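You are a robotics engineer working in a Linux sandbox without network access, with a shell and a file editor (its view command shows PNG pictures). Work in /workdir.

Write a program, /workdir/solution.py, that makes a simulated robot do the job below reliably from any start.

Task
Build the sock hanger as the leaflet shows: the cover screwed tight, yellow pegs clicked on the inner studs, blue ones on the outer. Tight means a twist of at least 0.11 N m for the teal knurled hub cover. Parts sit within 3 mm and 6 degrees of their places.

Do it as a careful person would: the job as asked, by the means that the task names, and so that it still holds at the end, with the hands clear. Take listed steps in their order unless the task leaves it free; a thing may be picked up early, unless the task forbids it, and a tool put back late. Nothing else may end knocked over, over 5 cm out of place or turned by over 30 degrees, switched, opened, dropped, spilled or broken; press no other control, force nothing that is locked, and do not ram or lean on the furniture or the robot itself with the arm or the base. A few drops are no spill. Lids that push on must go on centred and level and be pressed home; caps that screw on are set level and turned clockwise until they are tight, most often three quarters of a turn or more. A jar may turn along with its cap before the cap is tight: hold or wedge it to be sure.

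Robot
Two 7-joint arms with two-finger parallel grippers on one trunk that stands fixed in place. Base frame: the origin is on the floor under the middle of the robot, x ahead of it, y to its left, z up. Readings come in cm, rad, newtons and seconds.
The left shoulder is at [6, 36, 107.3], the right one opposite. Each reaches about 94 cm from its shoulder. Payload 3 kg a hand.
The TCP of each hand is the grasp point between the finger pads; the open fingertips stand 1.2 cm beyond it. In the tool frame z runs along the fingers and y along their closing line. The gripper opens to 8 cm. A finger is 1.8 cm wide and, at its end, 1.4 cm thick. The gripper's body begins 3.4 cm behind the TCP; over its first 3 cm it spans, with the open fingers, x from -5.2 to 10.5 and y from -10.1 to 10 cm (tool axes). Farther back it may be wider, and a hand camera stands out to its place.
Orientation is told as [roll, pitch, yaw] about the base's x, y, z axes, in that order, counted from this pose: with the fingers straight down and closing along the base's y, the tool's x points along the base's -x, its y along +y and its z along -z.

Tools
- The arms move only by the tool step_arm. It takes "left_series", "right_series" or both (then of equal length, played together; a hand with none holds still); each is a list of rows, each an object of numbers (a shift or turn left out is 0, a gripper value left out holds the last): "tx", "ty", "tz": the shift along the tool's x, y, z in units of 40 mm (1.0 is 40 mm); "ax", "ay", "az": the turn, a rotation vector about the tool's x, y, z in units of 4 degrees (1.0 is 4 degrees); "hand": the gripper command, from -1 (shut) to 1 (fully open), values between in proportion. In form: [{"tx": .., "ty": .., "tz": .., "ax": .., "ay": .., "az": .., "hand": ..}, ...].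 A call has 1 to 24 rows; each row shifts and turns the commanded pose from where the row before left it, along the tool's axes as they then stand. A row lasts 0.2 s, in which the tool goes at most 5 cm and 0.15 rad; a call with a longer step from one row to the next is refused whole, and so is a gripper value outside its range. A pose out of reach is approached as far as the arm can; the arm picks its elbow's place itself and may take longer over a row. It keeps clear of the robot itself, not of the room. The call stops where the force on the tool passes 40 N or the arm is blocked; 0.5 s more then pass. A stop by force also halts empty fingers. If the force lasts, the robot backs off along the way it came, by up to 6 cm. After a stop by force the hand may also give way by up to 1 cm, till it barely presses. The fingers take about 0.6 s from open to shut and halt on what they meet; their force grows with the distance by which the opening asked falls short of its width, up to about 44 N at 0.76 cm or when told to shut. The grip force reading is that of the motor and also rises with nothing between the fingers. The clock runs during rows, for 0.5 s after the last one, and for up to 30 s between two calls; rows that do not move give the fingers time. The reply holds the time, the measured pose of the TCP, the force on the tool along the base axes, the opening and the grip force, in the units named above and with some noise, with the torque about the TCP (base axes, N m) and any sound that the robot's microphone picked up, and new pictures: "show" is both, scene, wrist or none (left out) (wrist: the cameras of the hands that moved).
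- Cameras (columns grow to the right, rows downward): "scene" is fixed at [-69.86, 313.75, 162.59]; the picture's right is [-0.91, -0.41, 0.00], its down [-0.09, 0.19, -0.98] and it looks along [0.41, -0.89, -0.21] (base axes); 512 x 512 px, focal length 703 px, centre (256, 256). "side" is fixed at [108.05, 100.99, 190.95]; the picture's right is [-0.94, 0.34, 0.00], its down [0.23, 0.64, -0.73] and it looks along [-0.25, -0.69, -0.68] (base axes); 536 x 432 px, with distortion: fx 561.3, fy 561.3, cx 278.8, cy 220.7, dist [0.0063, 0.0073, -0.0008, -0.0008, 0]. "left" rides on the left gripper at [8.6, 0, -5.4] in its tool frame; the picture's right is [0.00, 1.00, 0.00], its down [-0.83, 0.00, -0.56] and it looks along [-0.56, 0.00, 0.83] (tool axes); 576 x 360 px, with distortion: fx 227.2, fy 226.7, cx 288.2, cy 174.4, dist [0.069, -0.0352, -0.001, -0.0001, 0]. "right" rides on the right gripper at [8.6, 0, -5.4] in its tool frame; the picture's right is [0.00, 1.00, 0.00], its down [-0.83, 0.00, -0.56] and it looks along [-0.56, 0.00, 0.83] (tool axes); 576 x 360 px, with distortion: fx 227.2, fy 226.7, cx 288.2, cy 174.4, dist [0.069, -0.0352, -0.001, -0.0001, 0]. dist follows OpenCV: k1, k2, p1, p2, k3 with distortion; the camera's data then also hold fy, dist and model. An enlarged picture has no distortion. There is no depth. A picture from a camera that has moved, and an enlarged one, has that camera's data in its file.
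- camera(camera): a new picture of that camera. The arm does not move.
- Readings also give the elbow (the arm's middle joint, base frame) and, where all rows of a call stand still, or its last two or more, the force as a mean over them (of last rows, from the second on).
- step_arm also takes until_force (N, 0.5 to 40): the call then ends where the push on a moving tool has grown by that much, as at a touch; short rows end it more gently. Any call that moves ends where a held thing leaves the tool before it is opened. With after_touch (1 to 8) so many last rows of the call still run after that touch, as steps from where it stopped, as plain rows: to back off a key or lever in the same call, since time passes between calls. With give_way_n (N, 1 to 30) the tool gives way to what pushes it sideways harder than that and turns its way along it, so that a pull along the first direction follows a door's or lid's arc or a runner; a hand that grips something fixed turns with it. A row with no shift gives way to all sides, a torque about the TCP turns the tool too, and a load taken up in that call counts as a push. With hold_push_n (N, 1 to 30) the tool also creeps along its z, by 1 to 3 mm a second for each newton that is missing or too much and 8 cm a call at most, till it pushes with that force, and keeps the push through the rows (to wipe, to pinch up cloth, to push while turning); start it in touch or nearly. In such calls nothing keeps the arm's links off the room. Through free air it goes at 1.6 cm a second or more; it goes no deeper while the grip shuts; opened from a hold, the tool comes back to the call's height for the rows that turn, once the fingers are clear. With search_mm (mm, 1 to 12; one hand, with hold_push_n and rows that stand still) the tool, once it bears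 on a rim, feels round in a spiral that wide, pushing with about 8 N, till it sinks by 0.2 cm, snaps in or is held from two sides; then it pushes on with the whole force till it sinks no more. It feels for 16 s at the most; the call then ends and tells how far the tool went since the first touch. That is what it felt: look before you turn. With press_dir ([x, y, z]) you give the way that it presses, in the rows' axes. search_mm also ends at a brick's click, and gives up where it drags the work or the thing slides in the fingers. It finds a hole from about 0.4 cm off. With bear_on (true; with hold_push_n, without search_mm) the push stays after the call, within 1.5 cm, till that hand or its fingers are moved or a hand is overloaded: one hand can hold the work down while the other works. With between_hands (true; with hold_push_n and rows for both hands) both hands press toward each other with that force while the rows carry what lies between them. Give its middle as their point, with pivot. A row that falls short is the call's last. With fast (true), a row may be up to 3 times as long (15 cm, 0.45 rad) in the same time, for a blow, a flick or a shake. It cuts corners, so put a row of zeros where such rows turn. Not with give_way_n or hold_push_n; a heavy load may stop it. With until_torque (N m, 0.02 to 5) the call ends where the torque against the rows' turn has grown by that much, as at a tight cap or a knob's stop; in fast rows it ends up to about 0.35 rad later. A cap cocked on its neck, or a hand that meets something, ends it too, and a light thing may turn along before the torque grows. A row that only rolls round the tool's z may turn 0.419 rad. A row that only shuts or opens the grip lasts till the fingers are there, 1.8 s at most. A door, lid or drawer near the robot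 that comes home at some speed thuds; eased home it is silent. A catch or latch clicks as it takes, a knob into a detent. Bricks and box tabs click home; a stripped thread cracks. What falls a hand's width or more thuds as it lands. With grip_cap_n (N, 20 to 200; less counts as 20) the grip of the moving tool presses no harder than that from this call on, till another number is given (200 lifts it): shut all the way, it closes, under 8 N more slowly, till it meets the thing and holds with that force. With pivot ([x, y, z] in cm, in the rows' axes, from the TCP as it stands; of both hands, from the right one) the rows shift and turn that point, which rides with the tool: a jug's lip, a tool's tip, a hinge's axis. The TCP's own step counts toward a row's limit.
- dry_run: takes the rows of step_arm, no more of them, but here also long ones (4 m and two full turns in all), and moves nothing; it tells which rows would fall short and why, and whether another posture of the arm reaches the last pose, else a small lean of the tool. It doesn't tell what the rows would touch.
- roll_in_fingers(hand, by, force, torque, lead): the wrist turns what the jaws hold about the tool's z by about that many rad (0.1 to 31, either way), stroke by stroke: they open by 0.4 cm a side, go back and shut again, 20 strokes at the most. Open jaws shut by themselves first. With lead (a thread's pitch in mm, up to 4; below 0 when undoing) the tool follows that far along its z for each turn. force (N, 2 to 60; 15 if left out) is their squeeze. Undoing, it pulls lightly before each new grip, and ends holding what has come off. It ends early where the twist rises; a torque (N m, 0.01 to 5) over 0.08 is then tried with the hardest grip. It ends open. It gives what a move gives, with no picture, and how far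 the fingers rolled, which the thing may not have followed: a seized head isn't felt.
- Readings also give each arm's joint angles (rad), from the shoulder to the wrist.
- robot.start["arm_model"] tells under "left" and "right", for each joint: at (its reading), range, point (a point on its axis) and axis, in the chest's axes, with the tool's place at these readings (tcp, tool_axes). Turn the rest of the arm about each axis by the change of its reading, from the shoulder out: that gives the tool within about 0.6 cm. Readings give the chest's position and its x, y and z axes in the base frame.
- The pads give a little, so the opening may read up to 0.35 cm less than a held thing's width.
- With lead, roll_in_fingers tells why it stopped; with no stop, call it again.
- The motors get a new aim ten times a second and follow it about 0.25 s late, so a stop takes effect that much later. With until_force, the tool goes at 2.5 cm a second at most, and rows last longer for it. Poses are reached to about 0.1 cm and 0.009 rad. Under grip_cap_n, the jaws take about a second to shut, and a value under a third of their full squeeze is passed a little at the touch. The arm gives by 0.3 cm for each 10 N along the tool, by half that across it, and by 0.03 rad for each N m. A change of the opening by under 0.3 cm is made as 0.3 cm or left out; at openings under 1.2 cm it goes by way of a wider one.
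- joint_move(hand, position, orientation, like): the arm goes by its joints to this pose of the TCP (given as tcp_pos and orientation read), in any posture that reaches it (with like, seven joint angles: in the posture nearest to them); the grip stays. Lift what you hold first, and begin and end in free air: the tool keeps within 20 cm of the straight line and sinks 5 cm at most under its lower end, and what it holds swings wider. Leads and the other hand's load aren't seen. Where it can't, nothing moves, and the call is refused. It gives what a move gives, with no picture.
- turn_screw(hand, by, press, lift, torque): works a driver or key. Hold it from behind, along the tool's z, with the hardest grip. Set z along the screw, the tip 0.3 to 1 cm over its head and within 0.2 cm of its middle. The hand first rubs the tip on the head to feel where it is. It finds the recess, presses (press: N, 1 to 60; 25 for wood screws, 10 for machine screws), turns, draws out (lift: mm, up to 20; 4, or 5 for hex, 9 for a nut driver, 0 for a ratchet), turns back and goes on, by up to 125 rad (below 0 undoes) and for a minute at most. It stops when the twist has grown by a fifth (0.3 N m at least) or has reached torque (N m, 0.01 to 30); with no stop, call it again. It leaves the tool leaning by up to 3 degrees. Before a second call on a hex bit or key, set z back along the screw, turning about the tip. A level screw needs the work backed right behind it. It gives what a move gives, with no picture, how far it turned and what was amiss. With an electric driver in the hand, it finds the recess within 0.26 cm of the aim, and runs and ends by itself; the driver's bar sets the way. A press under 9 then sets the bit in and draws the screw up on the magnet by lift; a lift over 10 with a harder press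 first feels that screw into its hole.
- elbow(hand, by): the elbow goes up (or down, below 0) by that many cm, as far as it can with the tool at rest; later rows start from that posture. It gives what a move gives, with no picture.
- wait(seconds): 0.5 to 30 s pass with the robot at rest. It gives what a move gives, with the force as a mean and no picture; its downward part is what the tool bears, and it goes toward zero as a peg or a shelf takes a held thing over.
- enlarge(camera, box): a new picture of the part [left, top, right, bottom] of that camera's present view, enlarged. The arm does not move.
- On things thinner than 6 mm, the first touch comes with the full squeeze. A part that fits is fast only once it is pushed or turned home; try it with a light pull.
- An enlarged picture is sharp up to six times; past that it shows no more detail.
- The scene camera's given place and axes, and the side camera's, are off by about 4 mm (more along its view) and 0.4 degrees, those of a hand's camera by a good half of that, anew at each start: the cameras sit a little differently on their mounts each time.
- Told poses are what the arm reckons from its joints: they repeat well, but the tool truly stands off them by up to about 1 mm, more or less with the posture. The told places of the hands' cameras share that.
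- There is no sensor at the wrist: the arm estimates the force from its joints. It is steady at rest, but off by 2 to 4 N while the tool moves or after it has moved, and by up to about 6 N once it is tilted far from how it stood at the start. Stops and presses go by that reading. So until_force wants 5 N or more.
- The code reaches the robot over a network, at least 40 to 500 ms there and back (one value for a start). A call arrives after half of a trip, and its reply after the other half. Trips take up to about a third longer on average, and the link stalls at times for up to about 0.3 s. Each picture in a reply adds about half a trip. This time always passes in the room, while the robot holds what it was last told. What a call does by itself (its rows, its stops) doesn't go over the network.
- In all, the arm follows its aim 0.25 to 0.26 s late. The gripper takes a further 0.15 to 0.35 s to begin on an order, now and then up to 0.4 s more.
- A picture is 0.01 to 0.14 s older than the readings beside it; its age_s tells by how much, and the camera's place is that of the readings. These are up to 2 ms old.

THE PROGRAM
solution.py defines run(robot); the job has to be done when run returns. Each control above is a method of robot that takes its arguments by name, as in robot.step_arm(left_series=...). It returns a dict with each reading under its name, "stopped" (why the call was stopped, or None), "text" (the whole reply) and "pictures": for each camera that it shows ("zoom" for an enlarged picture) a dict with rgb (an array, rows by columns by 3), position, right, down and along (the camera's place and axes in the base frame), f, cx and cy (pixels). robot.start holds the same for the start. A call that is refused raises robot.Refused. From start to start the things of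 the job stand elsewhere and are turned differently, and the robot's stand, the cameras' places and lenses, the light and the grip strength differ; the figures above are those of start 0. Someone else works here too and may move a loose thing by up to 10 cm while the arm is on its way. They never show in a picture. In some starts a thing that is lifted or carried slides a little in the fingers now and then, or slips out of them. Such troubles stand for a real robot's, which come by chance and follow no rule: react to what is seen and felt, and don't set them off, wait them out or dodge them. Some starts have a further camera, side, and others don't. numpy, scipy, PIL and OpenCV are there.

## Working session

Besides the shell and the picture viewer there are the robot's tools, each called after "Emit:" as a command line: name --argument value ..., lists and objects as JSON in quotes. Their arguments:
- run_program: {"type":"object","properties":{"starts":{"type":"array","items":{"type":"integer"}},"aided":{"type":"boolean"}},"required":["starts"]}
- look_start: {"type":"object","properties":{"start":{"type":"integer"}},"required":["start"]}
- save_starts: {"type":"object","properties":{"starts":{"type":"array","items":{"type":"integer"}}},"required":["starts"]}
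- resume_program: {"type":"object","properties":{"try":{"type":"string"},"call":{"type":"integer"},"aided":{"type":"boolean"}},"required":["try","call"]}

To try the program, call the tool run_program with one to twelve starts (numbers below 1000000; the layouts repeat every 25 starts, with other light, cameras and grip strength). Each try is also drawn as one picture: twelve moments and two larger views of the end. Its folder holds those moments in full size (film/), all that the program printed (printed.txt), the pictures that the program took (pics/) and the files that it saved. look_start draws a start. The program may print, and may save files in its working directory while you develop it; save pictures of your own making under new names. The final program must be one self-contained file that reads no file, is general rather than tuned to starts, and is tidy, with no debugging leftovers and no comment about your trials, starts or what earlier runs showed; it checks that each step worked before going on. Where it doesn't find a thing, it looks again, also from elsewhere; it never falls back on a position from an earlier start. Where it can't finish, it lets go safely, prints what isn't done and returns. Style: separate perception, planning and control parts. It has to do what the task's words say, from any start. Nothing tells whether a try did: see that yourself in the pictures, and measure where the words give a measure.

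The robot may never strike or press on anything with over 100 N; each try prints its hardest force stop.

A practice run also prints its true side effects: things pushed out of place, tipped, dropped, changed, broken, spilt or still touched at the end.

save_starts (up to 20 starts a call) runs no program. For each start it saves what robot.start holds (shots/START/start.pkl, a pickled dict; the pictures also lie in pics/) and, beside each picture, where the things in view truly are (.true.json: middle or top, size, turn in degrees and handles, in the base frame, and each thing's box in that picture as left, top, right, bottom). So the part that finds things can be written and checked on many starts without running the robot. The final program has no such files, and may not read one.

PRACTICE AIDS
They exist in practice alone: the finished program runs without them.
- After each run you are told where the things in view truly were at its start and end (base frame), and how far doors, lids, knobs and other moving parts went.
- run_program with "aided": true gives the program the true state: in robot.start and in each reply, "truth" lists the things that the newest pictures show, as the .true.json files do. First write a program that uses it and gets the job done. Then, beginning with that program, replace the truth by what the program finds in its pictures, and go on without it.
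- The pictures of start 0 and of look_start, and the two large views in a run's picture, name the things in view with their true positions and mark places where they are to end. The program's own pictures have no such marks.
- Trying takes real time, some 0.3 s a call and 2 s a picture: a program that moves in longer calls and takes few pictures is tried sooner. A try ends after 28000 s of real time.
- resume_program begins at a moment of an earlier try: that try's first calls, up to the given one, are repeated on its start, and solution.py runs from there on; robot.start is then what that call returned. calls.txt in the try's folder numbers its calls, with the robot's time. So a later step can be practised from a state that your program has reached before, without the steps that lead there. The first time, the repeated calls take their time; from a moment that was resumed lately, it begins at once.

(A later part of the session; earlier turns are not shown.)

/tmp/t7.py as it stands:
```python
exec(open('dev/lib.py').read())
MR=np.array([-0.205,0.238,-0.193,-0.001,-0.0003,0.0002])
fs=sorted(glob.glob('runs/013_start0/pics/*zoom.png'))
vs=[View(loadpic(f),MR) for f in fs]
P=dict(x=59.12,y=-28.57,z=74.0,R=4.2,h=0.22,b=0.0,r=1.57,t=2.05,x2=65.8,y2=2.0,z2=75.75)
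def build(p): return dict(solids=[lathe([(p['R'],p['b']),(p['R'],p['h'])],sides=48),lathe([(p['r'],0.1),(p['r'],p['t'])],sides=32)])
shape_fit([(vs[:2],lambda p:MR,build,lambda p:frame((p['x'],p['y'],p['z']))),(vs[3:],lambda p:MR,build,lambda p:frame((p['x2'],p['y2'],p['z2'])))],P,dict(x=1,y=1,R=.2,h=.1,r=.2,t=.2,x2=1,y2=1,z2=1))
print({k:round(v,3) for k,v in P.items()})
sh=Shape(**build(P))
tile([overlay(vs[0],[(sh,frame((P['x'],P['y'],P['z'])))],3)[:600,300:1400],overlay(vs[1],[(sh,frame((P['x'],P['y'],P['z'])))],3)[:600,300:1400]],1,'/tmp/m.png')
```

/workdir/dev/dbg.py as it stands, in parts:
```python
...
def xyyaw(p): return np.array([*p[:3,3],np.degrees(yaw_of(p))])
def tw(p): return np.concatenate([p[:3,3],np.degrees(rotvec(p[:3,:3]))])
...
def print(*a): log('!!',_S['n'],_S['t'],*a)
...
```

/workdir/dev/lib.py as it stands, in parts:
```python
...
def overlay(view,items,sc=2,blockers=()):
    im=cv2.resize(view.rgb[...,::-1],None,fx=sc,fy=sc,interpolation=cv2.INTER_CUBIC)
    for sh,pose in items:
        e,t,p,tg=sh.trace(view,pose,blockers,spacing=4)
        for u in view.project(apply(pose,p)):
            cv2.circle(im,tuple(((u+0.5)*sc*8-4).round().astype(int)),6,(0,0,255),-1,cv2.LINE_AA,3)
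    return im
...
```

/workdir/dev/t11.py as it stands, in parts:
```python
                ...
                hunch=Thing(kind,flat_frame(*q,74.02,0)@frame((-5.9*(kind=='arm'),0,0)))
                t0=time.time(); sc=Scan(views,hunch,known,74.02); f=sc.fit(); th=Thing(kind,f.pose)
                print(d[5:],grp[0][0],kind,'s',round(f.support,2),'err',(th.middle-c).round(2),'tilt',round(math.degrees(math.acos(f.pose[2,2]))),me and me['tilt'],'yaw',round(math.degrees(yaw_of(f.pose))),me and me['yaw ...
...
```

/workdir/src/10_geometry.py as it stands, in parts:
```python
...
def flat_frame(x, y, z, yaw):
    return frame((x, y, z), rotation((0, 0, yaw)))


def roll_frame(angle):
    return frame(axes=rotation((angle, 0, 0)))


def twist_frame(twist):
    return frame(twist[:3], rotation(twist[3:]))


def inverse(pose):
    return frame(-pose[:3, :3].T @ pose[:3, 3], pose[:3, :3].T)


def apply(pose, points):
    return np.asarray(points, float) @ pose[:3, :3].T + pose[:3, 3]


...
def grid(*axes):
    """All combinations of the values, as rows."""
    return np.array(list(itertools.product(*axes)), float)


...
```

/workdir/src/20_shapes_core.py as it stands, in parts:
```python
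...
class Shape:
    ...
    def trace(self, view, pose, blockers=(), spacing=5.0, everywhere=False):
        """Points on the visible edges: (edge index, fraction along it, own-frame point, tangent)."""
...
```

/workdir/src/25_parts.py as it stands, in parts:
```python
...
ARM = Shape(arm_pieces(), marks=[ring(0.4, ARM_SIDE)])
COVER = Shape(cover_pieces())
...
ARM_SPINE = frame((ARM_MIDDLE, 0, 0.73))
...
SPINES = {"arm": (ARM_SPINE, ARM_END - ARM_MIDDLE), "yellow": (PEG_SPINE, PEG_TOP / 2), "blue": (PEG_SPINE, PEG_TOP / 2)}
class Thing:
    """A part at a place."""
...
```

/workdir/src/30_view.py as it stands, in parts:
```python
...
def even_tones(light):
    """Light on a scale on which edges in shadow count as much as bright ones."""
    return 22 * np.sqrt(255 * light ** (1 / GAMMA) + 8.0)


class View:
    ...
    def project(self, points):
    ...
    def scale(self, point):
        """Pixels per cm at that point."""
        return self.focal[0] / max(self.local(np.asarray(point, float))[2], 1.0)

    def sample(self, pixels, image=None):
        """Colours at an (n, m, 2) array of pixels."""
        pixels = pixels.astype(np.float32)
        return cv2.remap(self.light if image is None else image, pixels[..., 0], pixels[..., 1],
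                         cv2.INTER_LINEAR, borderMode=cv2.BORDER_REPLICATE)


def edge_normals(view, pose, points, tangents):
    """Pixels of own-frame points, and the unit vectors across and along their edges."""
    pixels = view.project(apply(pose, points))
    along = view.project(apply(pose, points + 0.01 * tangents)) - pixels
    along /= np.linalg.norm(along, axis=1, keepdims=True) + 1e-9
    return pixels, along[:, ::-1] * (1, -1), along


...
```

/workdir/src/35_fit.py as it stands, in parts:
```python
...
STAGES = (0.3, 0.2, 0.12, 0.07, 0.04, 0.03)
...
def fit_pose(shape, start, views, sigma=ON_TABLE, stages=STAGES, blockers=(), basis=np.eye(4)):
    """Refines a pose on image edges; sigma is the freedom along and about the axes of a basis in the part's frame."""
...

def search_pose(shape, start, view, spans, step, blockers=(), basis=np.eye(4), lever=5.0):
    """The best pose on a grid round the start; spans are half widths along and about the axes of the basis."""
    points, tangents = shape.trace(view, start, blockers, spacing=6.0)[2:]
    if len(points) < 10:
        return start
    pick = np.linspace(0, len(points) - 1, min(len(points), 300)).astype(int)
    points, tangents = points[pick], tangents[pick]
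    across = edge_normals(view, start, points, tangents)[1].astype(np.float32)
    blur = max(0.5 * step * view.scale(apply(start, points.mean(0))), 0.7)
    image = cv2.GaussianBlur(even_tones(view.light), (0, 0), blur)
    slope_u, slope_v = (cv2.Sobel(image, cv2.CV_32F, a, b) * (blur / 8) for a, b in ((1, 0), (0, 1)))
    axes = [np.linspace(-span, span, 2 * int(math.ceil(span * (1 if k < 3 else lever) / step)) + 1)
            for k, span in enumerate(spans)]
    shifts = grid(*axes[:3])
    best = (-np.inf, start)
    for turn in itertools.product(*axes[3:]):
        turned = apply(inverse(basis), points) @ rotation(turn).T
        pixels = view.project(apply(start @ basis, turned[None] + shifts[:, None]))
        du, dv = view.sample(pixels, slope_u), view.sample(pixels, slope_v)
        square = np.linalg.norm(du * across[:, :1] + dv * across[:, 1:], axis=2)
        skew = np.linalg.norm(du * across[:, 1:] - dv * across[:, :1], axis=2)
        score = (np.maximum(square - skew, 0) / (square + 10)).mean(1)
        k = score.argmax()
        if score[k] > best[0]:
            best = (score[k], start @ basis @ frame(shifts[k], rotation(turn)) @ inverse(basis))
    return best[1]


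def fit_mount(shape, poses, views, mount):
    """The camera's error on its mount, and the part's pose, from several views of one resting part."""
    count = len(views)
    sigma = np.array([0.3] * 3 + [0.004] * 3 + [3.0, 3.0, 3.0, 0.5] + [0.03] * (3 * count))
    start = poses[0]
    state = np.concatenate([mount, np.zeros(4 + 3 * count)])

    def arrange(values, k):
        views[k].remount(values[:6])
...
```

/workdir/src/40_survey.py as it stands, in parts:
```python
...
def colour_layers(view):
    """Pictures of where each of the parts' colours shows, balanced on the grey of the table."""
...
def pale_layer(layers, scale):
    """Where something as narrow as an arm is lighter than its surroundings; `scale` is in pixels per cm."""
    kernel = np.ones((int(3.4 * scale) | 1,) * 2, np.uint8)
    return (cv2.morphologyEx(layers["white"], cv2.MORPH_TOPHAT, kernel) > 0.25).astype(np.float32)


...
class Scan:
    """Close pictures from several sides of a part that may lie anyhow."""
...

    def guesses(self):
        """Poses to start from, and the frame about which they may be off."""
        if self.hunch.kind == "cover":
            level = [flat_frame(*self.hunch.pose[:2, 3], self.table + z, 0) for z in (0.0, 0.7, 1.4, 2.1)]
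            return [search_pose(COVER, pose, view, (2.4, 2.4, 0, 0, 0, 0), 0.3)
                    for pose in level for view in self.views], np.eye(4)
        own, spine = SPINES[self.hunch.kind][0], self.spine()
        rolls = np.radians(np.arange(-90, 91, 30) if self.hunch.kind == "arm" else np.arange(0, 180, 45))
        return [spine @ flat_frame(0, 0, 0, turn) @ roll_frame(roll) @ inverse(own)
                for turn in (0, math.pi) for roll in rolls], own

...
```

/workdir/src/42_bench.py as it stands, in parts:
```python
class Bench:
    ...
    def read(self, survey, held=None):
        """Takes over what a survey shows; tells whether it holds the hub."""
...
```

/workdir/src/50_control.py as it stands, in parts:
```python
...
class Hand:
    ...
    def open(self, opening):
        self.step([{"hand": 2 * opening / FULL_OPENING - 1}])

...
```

View /workdir/m0.png

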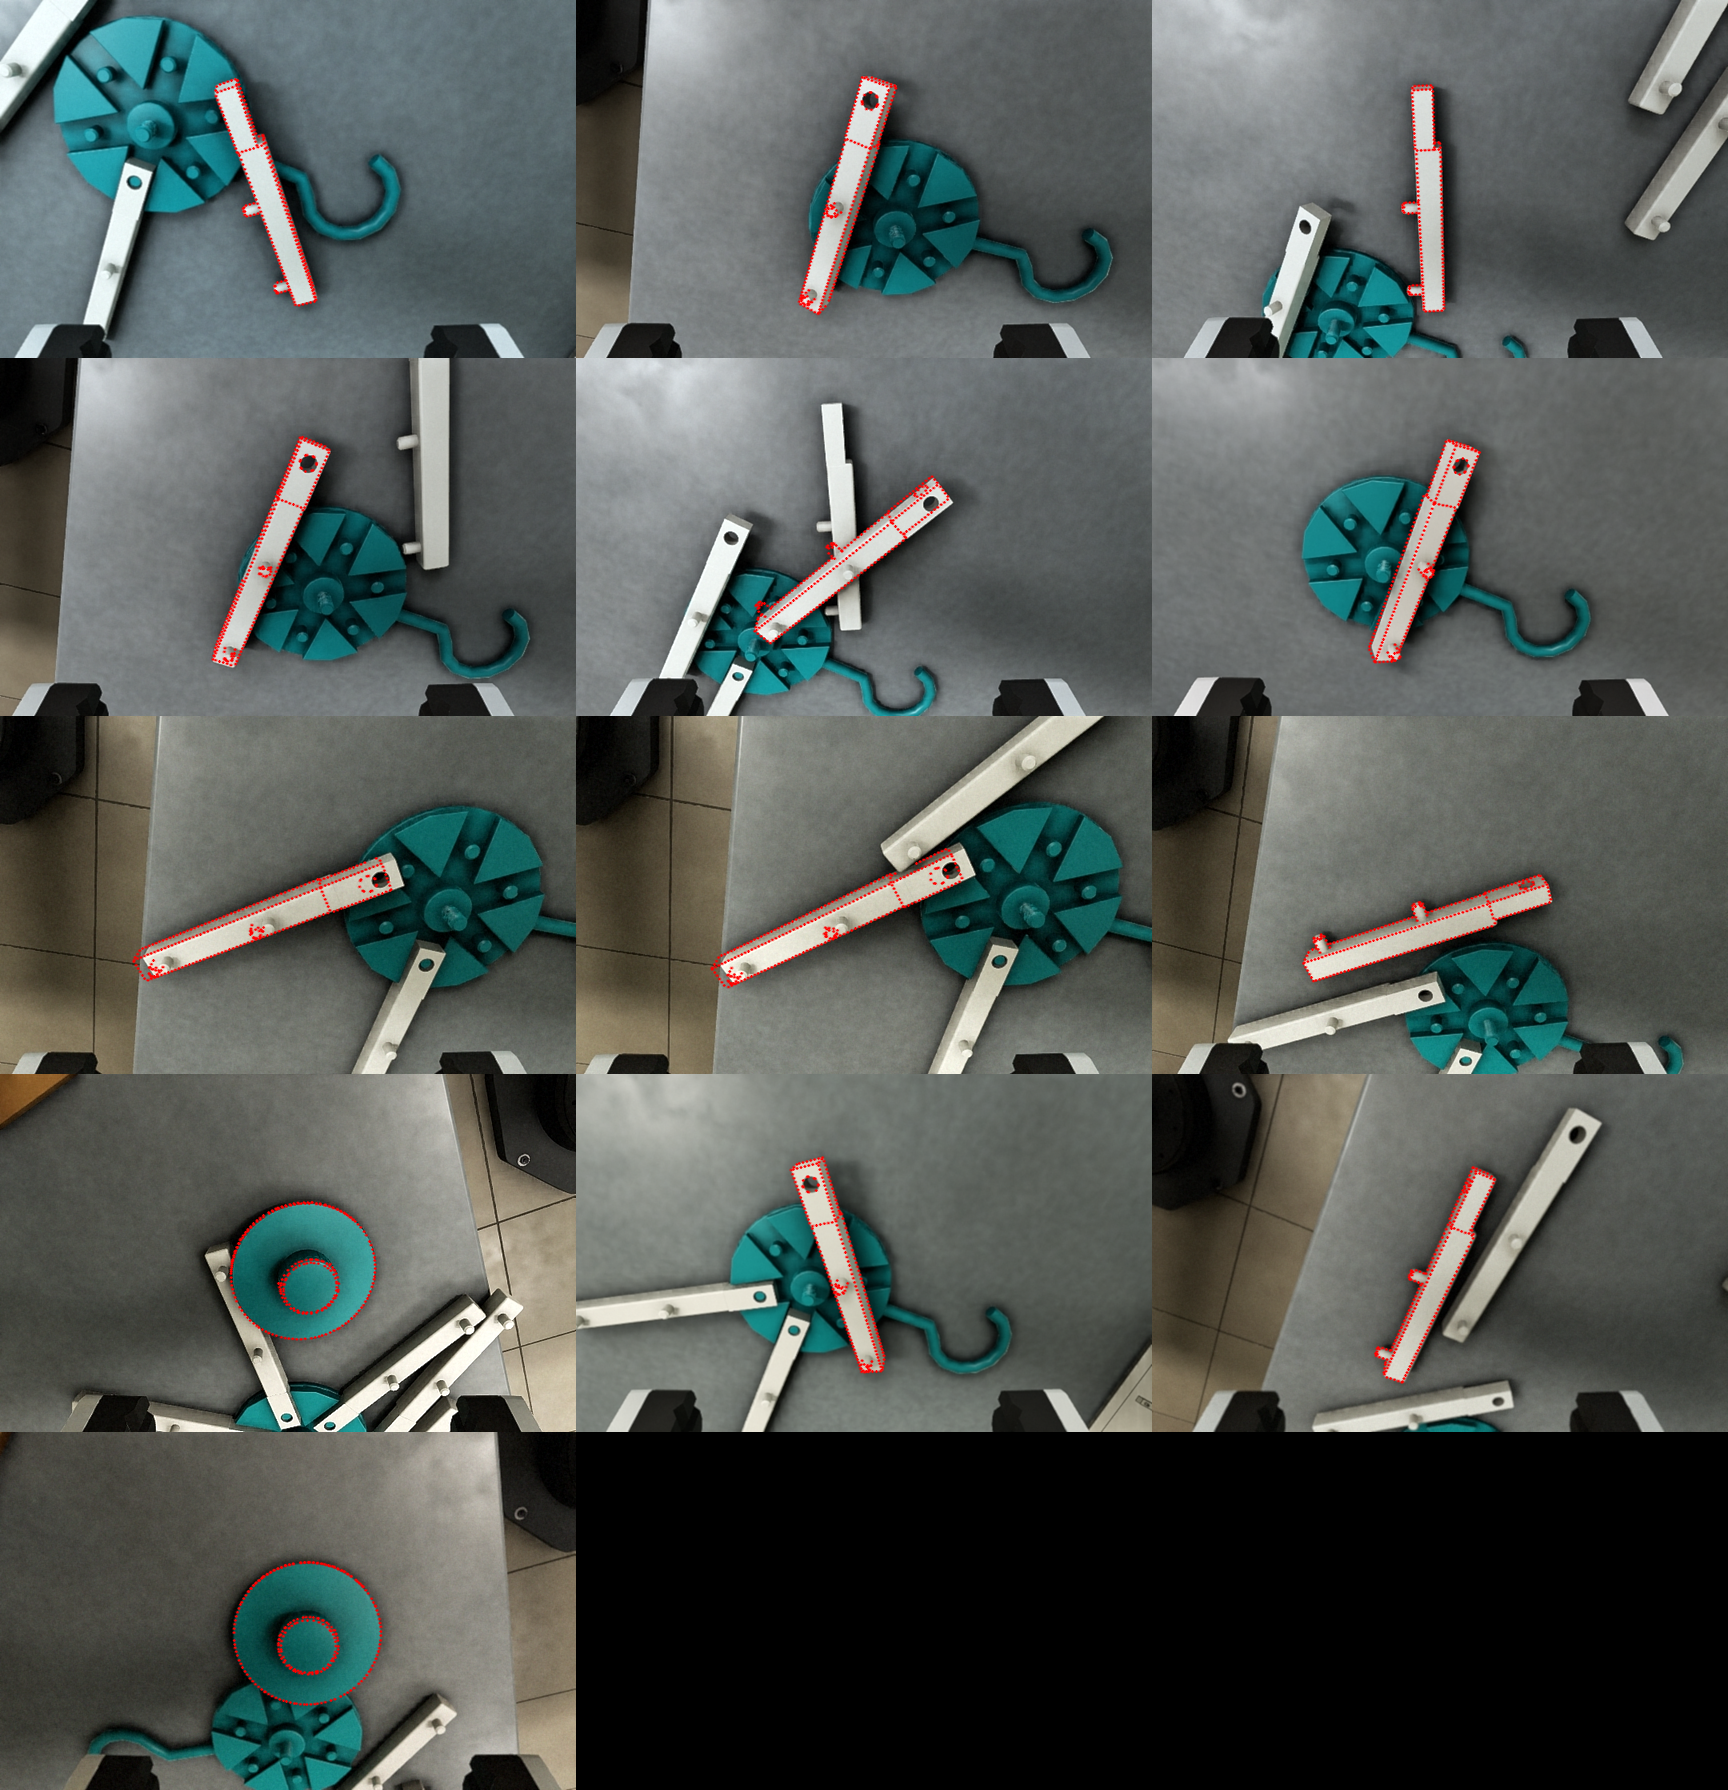

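```bash
cd /workdir && python3 - <<'EOF'
def sub(path,a,b):
    s=open(path).read(); assert s.count(a)==1,(path,a,s.count(a)); open(path,'w').write(s.replace(a,b))
s=open('src/35_fit.py').read()
a=s.index('def search_pose('); b=s.index('def fit_mount(')
s=s[:a]+'''def edge_scores(shape, start, view, changes, step, blockers):
    """How well the picture's edges bear out the part at each of some small changes of its pose."""
    points, tangents = shape.trace(view, start, blockers, spacing=6.0)[2:]
    if len(points) < 10:
        return np.zeros(len(changes))
    pick = np.linspace(0, len(points) - 1, min(len(points), 300)).astype(int)
    points, tangents = points[pick], tangents[pick]
    across = edge_normals(view, start, points, tangents)[1].astype(np.float32)
    blur = max(0.5 * step * view.scale(apply(start, points.mean(0))), 0.7)
    image = cv2.GaussianBlur(even_tones(view.light), (0, 0), blur)
    slope_u, slope_v = (cv2.Sobel(image, cv2.CV_32F, a, b) * (blur / 8) for a, b in ((1, 0), (0, 1)))
    scores = []
    for poses in np.array_split(start @ changes, 1 + len(changes) // 500):
        pixels = view.project(points @ poses[:, :3, :3].transpose(0, 2, 1) + poses[:, None, :3, 3])
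        du, dv = view.sample(pixels, slope_u), view.sample(pixels, slope_v)
        square = np.linalg.norm(du * across[:, :1] + dv * across[:, 1:], axis=2)
        skew = np.linalg.norm(du * across[:, 1:] - dv * across[:, :1], axis=2)
        scores.append((np.maximum(square - skew, 0) / (square + 10)).mean(1))
    return np.concatenate(scores)


def search_pose(shape, start, views, spans, step, blockers=(), basis=np.eye(4), lever=5.0):
    """The best pose on a grid round the start; spans are half widths along and about the axes of the basis."""
    twists = grid(*(np.linspace(-span, span, 2 * math.ceil(span * (1 if k < 3 else lever) / step) + 1)
                    for k, span in enumerate(spans)))
    changes = basis @ np.array([twist_frame(twist) for twist in twists]) @ inverse(basis)
    scores = sum(edge_scores(shape, start, view, changes, step, blockers) for view in views)
    return start @ changes[(scores - 1e-6 * np.abs(twists).sum(1)).argmax()]


'''+s[b:]
open('src/35_fit.py','w').write(s)
s=open('src/40_survey.py').read()
a=s.index('    def guesses(self):')
s=s[:a]+'''    def fit_long_part(self):
        """Tries both ways round and every roll about the spine."""
        shape, own, spine = self.hunch.shape, SPINES[self.hunch.kind][0], self.spine()
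        rolls = np.radians(np.arange(-90, 91, 30) if self.hunch.kind == "arm" else np.arange(0, 180, 45))
        sigma = (0.6, 0.4, 0.4, 0.3, 0.1, 0.1)
        for turn, roll in itertools.product((0, math.pi), rolls):
            pose = spine @ flat_frame(0, 0, 0, turn) @ roll_frame(roll) @ inverse(own)
            pose = fit_pose(shape, pose, self.views, sigma, (0.4, 0.25, 0.15), self.blockers, own).pose
            pose = search_pose(shape, pose, self.views, (1.5, 0, 0, 0, 0, 0), 0.1, self.blockers, own)
            yield fit_pose(shape, pose, self.views, sigma, STAGES[1:], self.blockers, own)

    def fit_cover(self):
        """Tries the heights at which it can lie."""
        for height in (0.0, 0.5, 1.0, 1.5, 2.0):
            pose = flat_frame(*self.hunch.pose[:2, 3], self.table + height, 0)
            pose = search_pose(COVER, pose, self.views, (2.4, 2.4, 0, 0, 0, 0), 0.3, self.blockers)
            yield fit_pose(COVER, pose, self.views, (1, 1, 1, 0.2, 0.2, 0), (0.6, 0.45) + STAGES, self.blockers)

    def fit(self):
        """The fit that the pictures confirm best."""
        return max(self.fit_cover() if self.hunch.kind == "cover" else self.fit_long_part(), key=lambda fit: fit.support)
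'''
open('src/40_survey.py','w').write(s)
EOF
python3 dev/t11.py
```

```text
022_start300 132 arm s 0.79 err [-0.08 -0.09  0.05] tilt 90 88 yaw -56 -55.0 low 0.11 2.6
022_start302 53 arm s 0.87 err [-0.06 -0.15  0.03] tilt 26 27 yaw -90 -90.0 low 1.02 2.2
022_start302 82 arm s 0.78 err [-0.13 -0.11 -0.02] tilt 90 90 yaw -65 -64.0 low -0.01 2.5
022_start302 136 arm s 0.75 err [-0.09 -0.1  -0.06] tilt 1 0 yaw -96 -95.0 low 0.9 2.2
022_start302 179 arm s 0.57 err [-0.59  0.15 -0.23] tilt 83 0 yaw -116 -116.0 low 1.44 2.5
022_start305 51 arm s 0.79 err [-0.04 -0.1  -0.2 ] tilt 17 20 yaw -91 -90.0 low 0.84 2.2
022_start306 89 arm s 0.87 err [ 0.08 -0.04 -0.02] tilt 4 3 yaw -145 -145.0 low -0.01 2.3
022_start306 139 arm s 0.86 err [ 0.07 -0.02 -0.08] tilt 4 3 yaw -141 -141.0 low -0.06 2.6
022_start306 169 arm s 0.78 err [ 0.03 -0.03 -0.06] tilt 90 90 yaw -143 -143.0 low -0.07 2.6
022_start306 397 cover s 0.64 err [-0.05 -0.01  0.04] tilt 10 10 yaw 0 17.0 low 0.1 0.9
022_start308 143 arm s 0.86 err [-0.15 -0.02 -0.01] tilt 13 12 yaw -53 -53.0 low 0.63 2.6
022_start311 95 arm s 0.7 err [ 0.05  0.02 -0.05] tilt 90 90 yaw -88 -88.0 low -0.05 2.6
022_start311 318 cover s 0.69 err [-0.06 -0.09  0.02] tilt 8 8 yaw 0 113.0 low 0.0 1.0
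```

```bash
cd /workdir && cat > /tmp/p.py <<'EOF'
s=open('/workdir/dev/t11.py').read()
s=s.replace("t0=time.time(); sc=","""
                if grp[0][0]!=179: grp=[]; continue
                sc=Scan(views,hunch,known,74.02); sp=sc.spine(); print(tw(sp),c,[ (k.kind,xyyaw(k.pose)) for k in known])
                for f in sc.fit_long_part(): print(round(f.support,2),(Thing(kind,f.pose).middle-c).round(2),tw(inverse(sp)@f.pose@ARM_SPINE))
                ims+=[overlay(v,[(ARM,sp@inverse(ARM_SPINE))],sc=1) for v in views]
                for v in views:
                    la=colour_layers(v); ims.append(np.dstack([pale_layer(la,v.scale(c))*255]*3).astype(np.uint8))
                t0=time.time(); sc=""")
exec(s)
EOF
python3 /tmp/p.py
```

```text
[70.022 10.388 76.42   0.     0.    64.   ] [70.3  9.9 76.5] [('hub', array([ 67.067,   1.997,  74.02 , -35.   ])), ('arm', array([ 61.997,  37.299,  74.   , -89.   ])), ('arm', array([ 63.714,   9.178,  74.9  , -95.   ])), ('arm', array([ 66.814,  -1.122,  74.   , -95.   ])), ('arm', array([ 89.773,  28.099,  74.   , -75.   ]))]
0.4 [-0.69  0.24  0.11] [ -0.383  -0.195   0.231 -95.162  -2.107  -1.447]
0.55 [-0.55  0.15 -0.31] [ -0.415  -0.357  -0.244 -88.231  -1.078  -1.203]
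0.37 [-0.66  0.08  0.89] [ -0.509  -0.125   0.619 -39.545  -0.752   0.074]
0.39 [-0.37 -0.03  0.75] [-0.485 -0.166  0.378 -2.139 -1.114  0.007]
0.41 [-0.16 -0.05  0.39] [-0.412 -0.176  0.049 21.409 -0.413 -0.366]
0.46 [-0.06 -0.18  0.78] [-0.486 -0.125  0.598 54.325 -0.985  0.235]
0.44 [ 0.03 -0.23  0.39] [-0.493 -0.136  0.443 86.077 -0.28  -0.264]
0.43 [ 0.03 -0.23  0.41] [  -0.522   -0.137    0.456    0.703  122.419 -131.542]
0.48 [-0.05 -0.17  0.77] [  -0.502   -0.128    0.58     0.836   81.168 -160.396]
0.41 [-0.17 -0.08  0.41] [ -0.479  -0.169   0.072  -0.432 -35.465 176.366]
0.43 [-0.33  0.04  0.76] [ -0.445  -0.163   0.386   1.587   3.013 179.514]
0.38 [-0.62  0.2   0.8 ] [ -0.421  -0.12    0.542  -2.084  63.501 167.376]
0.57 [-0.59  0.15 -0.23] [ -0.454  -0.324  -0.205  -0.274 119.589 134.307]
0.43 [-0.73  0.17  0.21] [  -0.51    -0.182    0.34    -4.264 -133.242 -118.96 ]
022_start302 179 arm s 0.57 err [-0.59  0.15 -0.23] tilt 83 0 yaw -116 -116.0 low 1.44 2.6
```

View /workdir/m0.png

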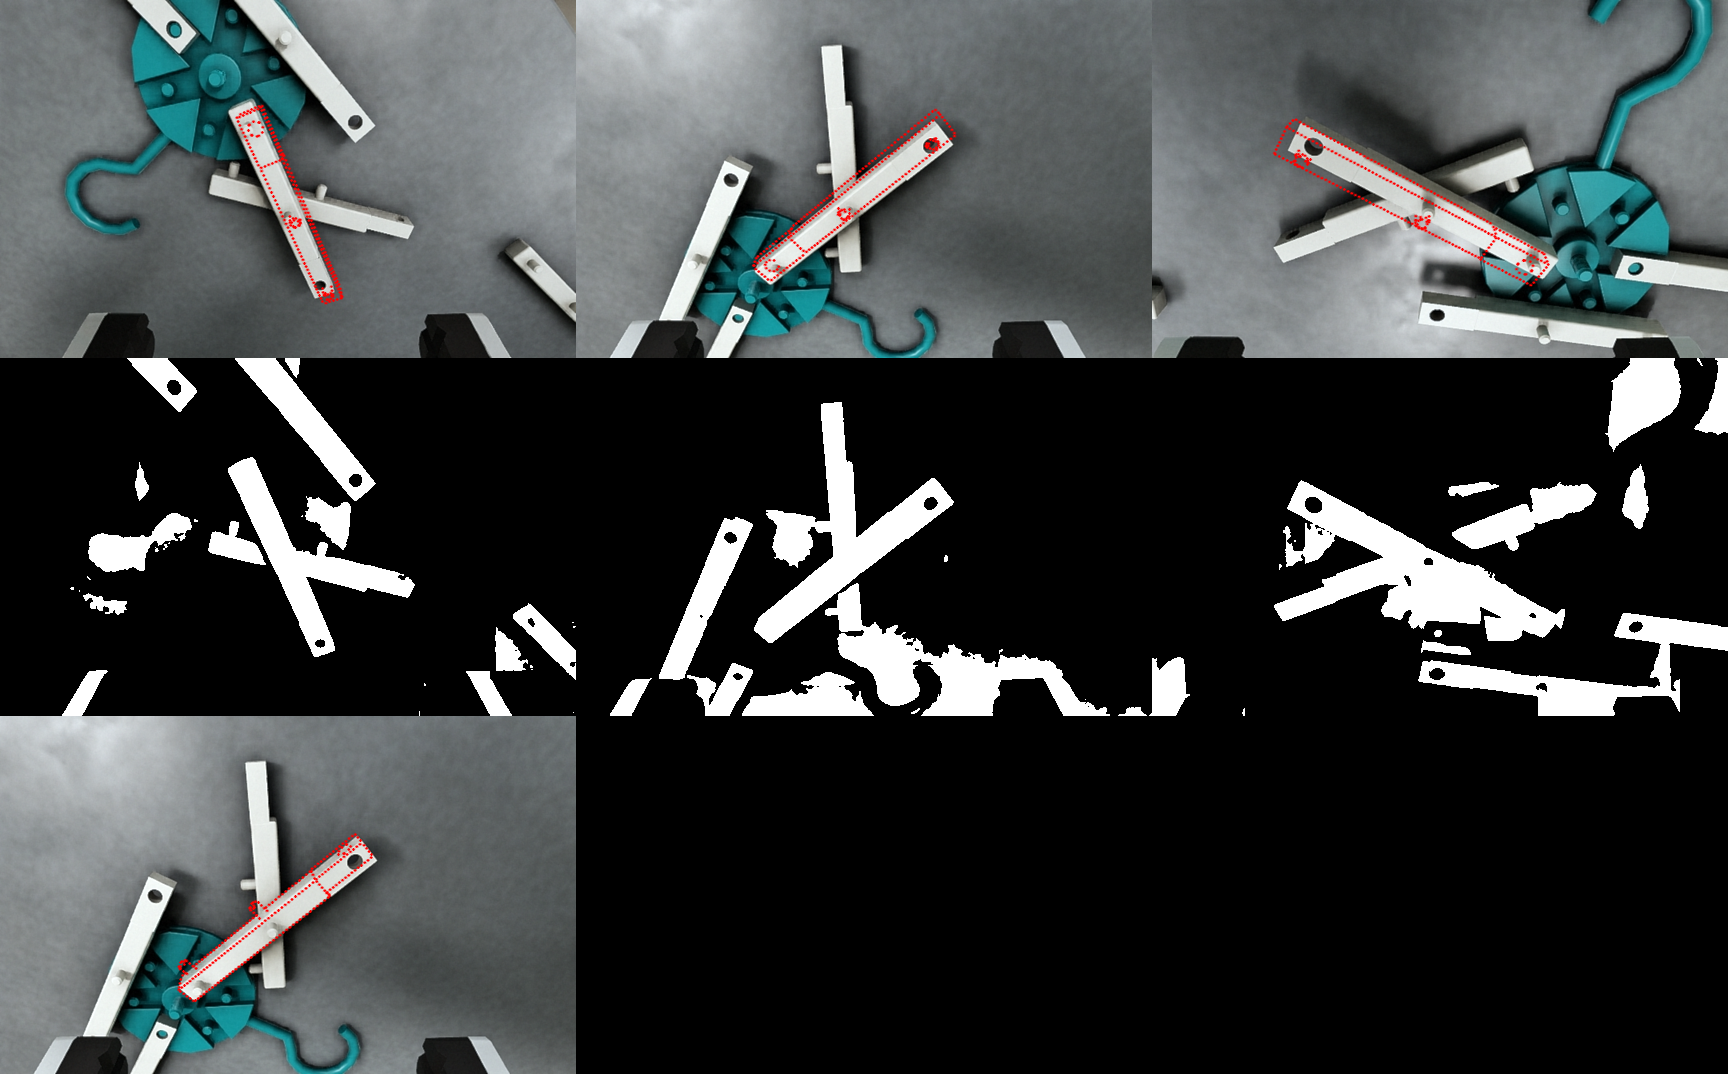

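```bash
cd /workdir && python3 - <<'EOF'
def sub(path,a,b):
    s=open(path).read(); assert s.count(a)==1,(path,a,s.count(a)); open(path,'w').write(s.replace(a,b))
sub('src/40_survey.py','''            pose = fit_pose(shape, pose, self.views, sigma, (0.4, 0.25, 0.15), self.blockers, own).pose
            pose = search_pose(shape, pose, self.views, (1.5, 0, 0, 0, 0, 0), 0.1, self.blockers, own)
            yield fit_pose(shape, pose, self.views, sigma, STAGES[1:], self.blockers, own)
''','''            pose = search_pose(shape, pose, self.views, (0.6, 0.6, 0.6, 0, 0, 0), 0.2, self.blockers, own)
            pose = fit_pose(shape, pose, self.views, sigma, (0.35, 0.25, 0.15), self.blockers, own).pose
            pose = search_pose(shape, pose, self.views, (1.5, 0.2, 0.2, 0, 0, 0), 0.15, self.blockers, own)
            yield fit_pose(shape, pose, self.views, sigma, STAGES[1:], self.blockers, own)
''')
EOF
python3 dev/t11.py
```

```text
022_start300 132 arm s 0.82 err [-0.08 -0.09  0.05] tilt 89 88 yaw -56 -55.0 low 0.09 3.8
022_start302 53 arm s 0.87 err [-0.06 -0.15  0.03] tilt 26 27 yaw -90 -90.0 low 1.02 3.2
022_start302 82 arm s 0.78 err [-0.13 -0.11 -0.02] tilt 90 90 yaw -65 -64.0 low -0.01 3.5
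022_start302 136 arm s 0.74 err [-0.09 -0.09 -0.06] tilt 1 0 yaw -96 -95.0 low 0.9 3.5
022_start302 179 arm s 0.81 err [-0.15 -0.08  0.1 ] tilt 1 0 yaw -116 -116.0 low 1.45 3.5
022_start305 51 arm s 0.79 err [-0.04 -0.1  -0.2 ] tilt 17 20 yaw -91 -90.0 low 0.84 3.6
022_start306 89 arm s 0.87 err [ 0.08 -0.04 -0.02] tilt 4 3 yaw -145 -145.0 low -0.01 3.4
022_start306 139 arm s 0.85 err [ 0.07 -0.02 -0.08] tilt 4 3 yaw -141 -141.0 low -0.07 3.5
022_start306 169 arm s 0.78 err [ 0.03 -0.03 -0.06] tilt 90 90 yaw -143 -143.0 low -0.07 3.4
022_start306 397 cover s 0.64 err [-0.05 -0.01  0.04] tilt 10 10 yaw 0 17.0 low 0.1 0.9
022_start308 143 arm s 0.87 err [-0.15 -0.02 -0.01] tilt 13 12 yaw -53 -53.0 low 0.63 3.5
022_start311 95 arm s 0.69 err [ 0.05  0.02 -0.05] tilt 90 90 yaw -88 -88.0 low -0.05 4.0
022_start311 318 cover s 0.69 err [-0.06 -0.09  0.02] tilt 8 8 yaw 0 113.0 low 0.0 0.8
```

```bash
cd /workdir && grep -n -A7 "> screw" runs/020_start300/log.txt | cut -c1-230 | sed 's/ j=\[[^]]*\]//' | head -60
```

```text
199:> screw 154 t=303.6 right 5.1 12.0
200-    155 t=305.4 r4 p=[66.94  1.96 78.08] a=[-2.39 -0.01] F=[-1.1 -2.3 12.1] Mz=0.03 w=3.08 
201-    156 t=311.1 r24 p=[67.01  2.   77.86] a=[-1.21 -0.01] F=[ 1.2 -2.4 10.7] Mz=-0.01 w=3.08 
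202-    157 t=312.4 r2 p=[66.94  1.94 77.88] a=[-1.21 -0.01] F=[ 3.2 -1.2  4.1] Mz=0.01 w=3.08 
203-    158 t=313.9 r1 p=[66.87  1.89 77.74] a=[-1.21 -0.01] F=[ 1.1 -1.5  1.6] Mz=0.06 w=4.6 
204-    159 t=315.0 r1 p=[66.84  1.84 78.93] a=[-1.21 -0.01] F=[ 3.1 -1.   2.7] Mz=-0.07 w=4.6 
205-> tighten 159 t=315.0
206-    160 t=320.8 r24 p=[66.89  1.88 80.2 ] a=[1.83 0.  ] F=[0.5 0.  1.6] Mz=-0.06 w=4.6 
--
211:> screw 164 t=329.6 right 5.1 12.0
212-    165 t=331.3 r4 p=[66.96  2.06 78.  ] a=[-2.4   0.01] F=[-1.  -2.4 11.8] Mz=0.06 w=3.04 
213-    166 t=337.0 r24 p=[67.11  2.16 77.81] a=[-1.22  0.  ] F=[ 1.7  0.4 11.1] Mz=0.06 w=3.04 
214-    167 t=338.2 r2 p=[67.02  2.11 77.8 ] a=[-1.22  0.  ] F=[2.7 0.  6.6] Mz=0.06 w=3.04 
215-    168 t=339.9 r1 p=[66.99  2.09 77.79] a=[-1.22  0.  ] F=[ 1.4 -0.5  1.6] Mz=0.08 w=4.64 
216-    169 t=341.0 r1 p=[66.91  2.02 78.68] a=[-1.22  0.  ] F=[1.3 1.2 0.1] Mz=-0.04 w=4.64 
217-    170 t=347.5 r24 p=[66.86  2.09 80.11] a=[ 1.82 -0.  ] F=[0.1 1.2 1.1] Mz=-0.03 w=4.64 
218-    171 t=351.3 r15 p=[66.94  2.09 80.4 ] a=[-2.38  0.  ] F=[-0.3 -1.5 -0.5] Mz=-0.03 w=4.64 
--
222:> screw 174 t=357.6 right 5.1 12.0
223-    175 t=359.4 r4 p=[67.09  2.04 77.85] a=[-2.39 -0.  ] F=[-3.3 -2.6 11. ] Mz=0.07 w=3.08 
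224-    176 t=365.1 r24 p=[67.13  2.1  77.65] a=[-1.21  0.  ] F=[ 0.2 -0.7 10.4] Mz=-0.1 w=3.08 
225-    177 t=366.3 r2 p=[67.08  2.06 77.63] a=[-1.21  0.  ] F=[ 2.6 -0.9  4.9] Mz=-0.09 w=3.08 
226-    178 t=368.3 r1 p=[67.08  2.06 77.63] a=[-1.21 -0.  ] F=[ 1.5 -1.4  0.3] Mz=-0.03 w=4.6 
227-    179 t=369.4 r1 p=[67.01  2.02 78.64] a=[-1.21  0.  ] F=[ 2.2 -0.6  0.5] Mz=-0.06 w=4.6 
228-    180 t=375.2 r24 p=[66.99  2.05 80.07] a=[ 1.83 -0.  ] F=[ 0.9 -2.4  0.9] Mz=0.01 w=4.6 
229-    181 t=379.0 r15 p=[67.04  1.98 80.27] a=[-2.39 -0.  ] F=[0.7 0.5 2. ] Mz=-0.04 w=4.6 
--
233:> screw 184 t=384.3 right 5.1 12.0
234-    185 t=385.9 r4 p=[67.2   2.14 77.7 ] a=[-2.4 -0. ] F=[-0.4 -1.6 12. ] Mz=0.03 w=3.04 
235-    186 t=391.6 r24 p=[67.36  2.18 77.55] a=[-1.21  0.01] F=[ 3.4 -2.2 11.1] Mz=0.15 w=3.04 
236-    187 t=392.9 r2 p=[67.31  2.15 77.55] a=[-1.21  0.01] F=[ 2.4 -1.5  4.9] Mz=0.08 w=3.04 
237-    188 t=394.6 r1 p=[67.3   2.15 77.55] a=[-1.21  0.01] F=[ 1.  -1.9  0.4] Mz=0.05 w=4.64 
238-    189 t=395.7 r1 p=[67.16  2.11 78.48] a=[-1.21  0.01] F=[ 2.2 -1.1  0.2] Mz=-0.08 w=4.64 
239-    190 t=401.4 r24 p=[67.16  2.16 80.15] a=[1.82 0.01] F=[ 0.1 -0.6  0.6] Mz=0.06 w=4.64 
240-    191 t=405.3 r15 p=[67.16  2.15 80.4 ] a=[-2.39 -0.  ] F=[ 0.8 -1.4  0.9] Mz=0.02 w=4.64 
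--
244:> screw 194 t=410.9 right 0.75 28.0
245-    195 t=412.6 r4 p=[67.59  2.24 77.52] a=[-2.39  0.01] F=[-5.1 -5.6 26.2] Mz=-0.01 w=3.08 
246-    196 t=418.7 r12 p=[67.84  2.39 77.25] a=[-3.13  0.02] F=[ 1.8 -0.8 27.9] Mz=0.41 w=3.04 
247-    197 t=420.3 r4 p=[67.58  2.23 77.27] a=[3.14 0.  ] F=[3.5 0.2 8.2] Mz=0.02 w=3.04 
248-    198 t=422.0 r1 p=[67.57  2.22 77.27] a=[3.14 0.  ] F=[ 1.5 -0.5  1. ] Mz=0.05 w=4.56 
249-    199 t=423.1 r1 p=[67.44  2.15 77.94] a=[3.14 0.  ] F=[ 1.3 -1.3  1.2] Mz=-0.01 w=4.56 
250-    200 t=425.7 r8 p=[67.4   2.11 80.33] a=[-2.39 -0.  ] F=[-0.4 -2.5 -1.5] Mz=-0.02 w=4.56 
251-  SCREWED 201 cover [67.57  2.26 75.57] hub [ 67.57   2.26  74.1  -81.5 ] h 1.474
```

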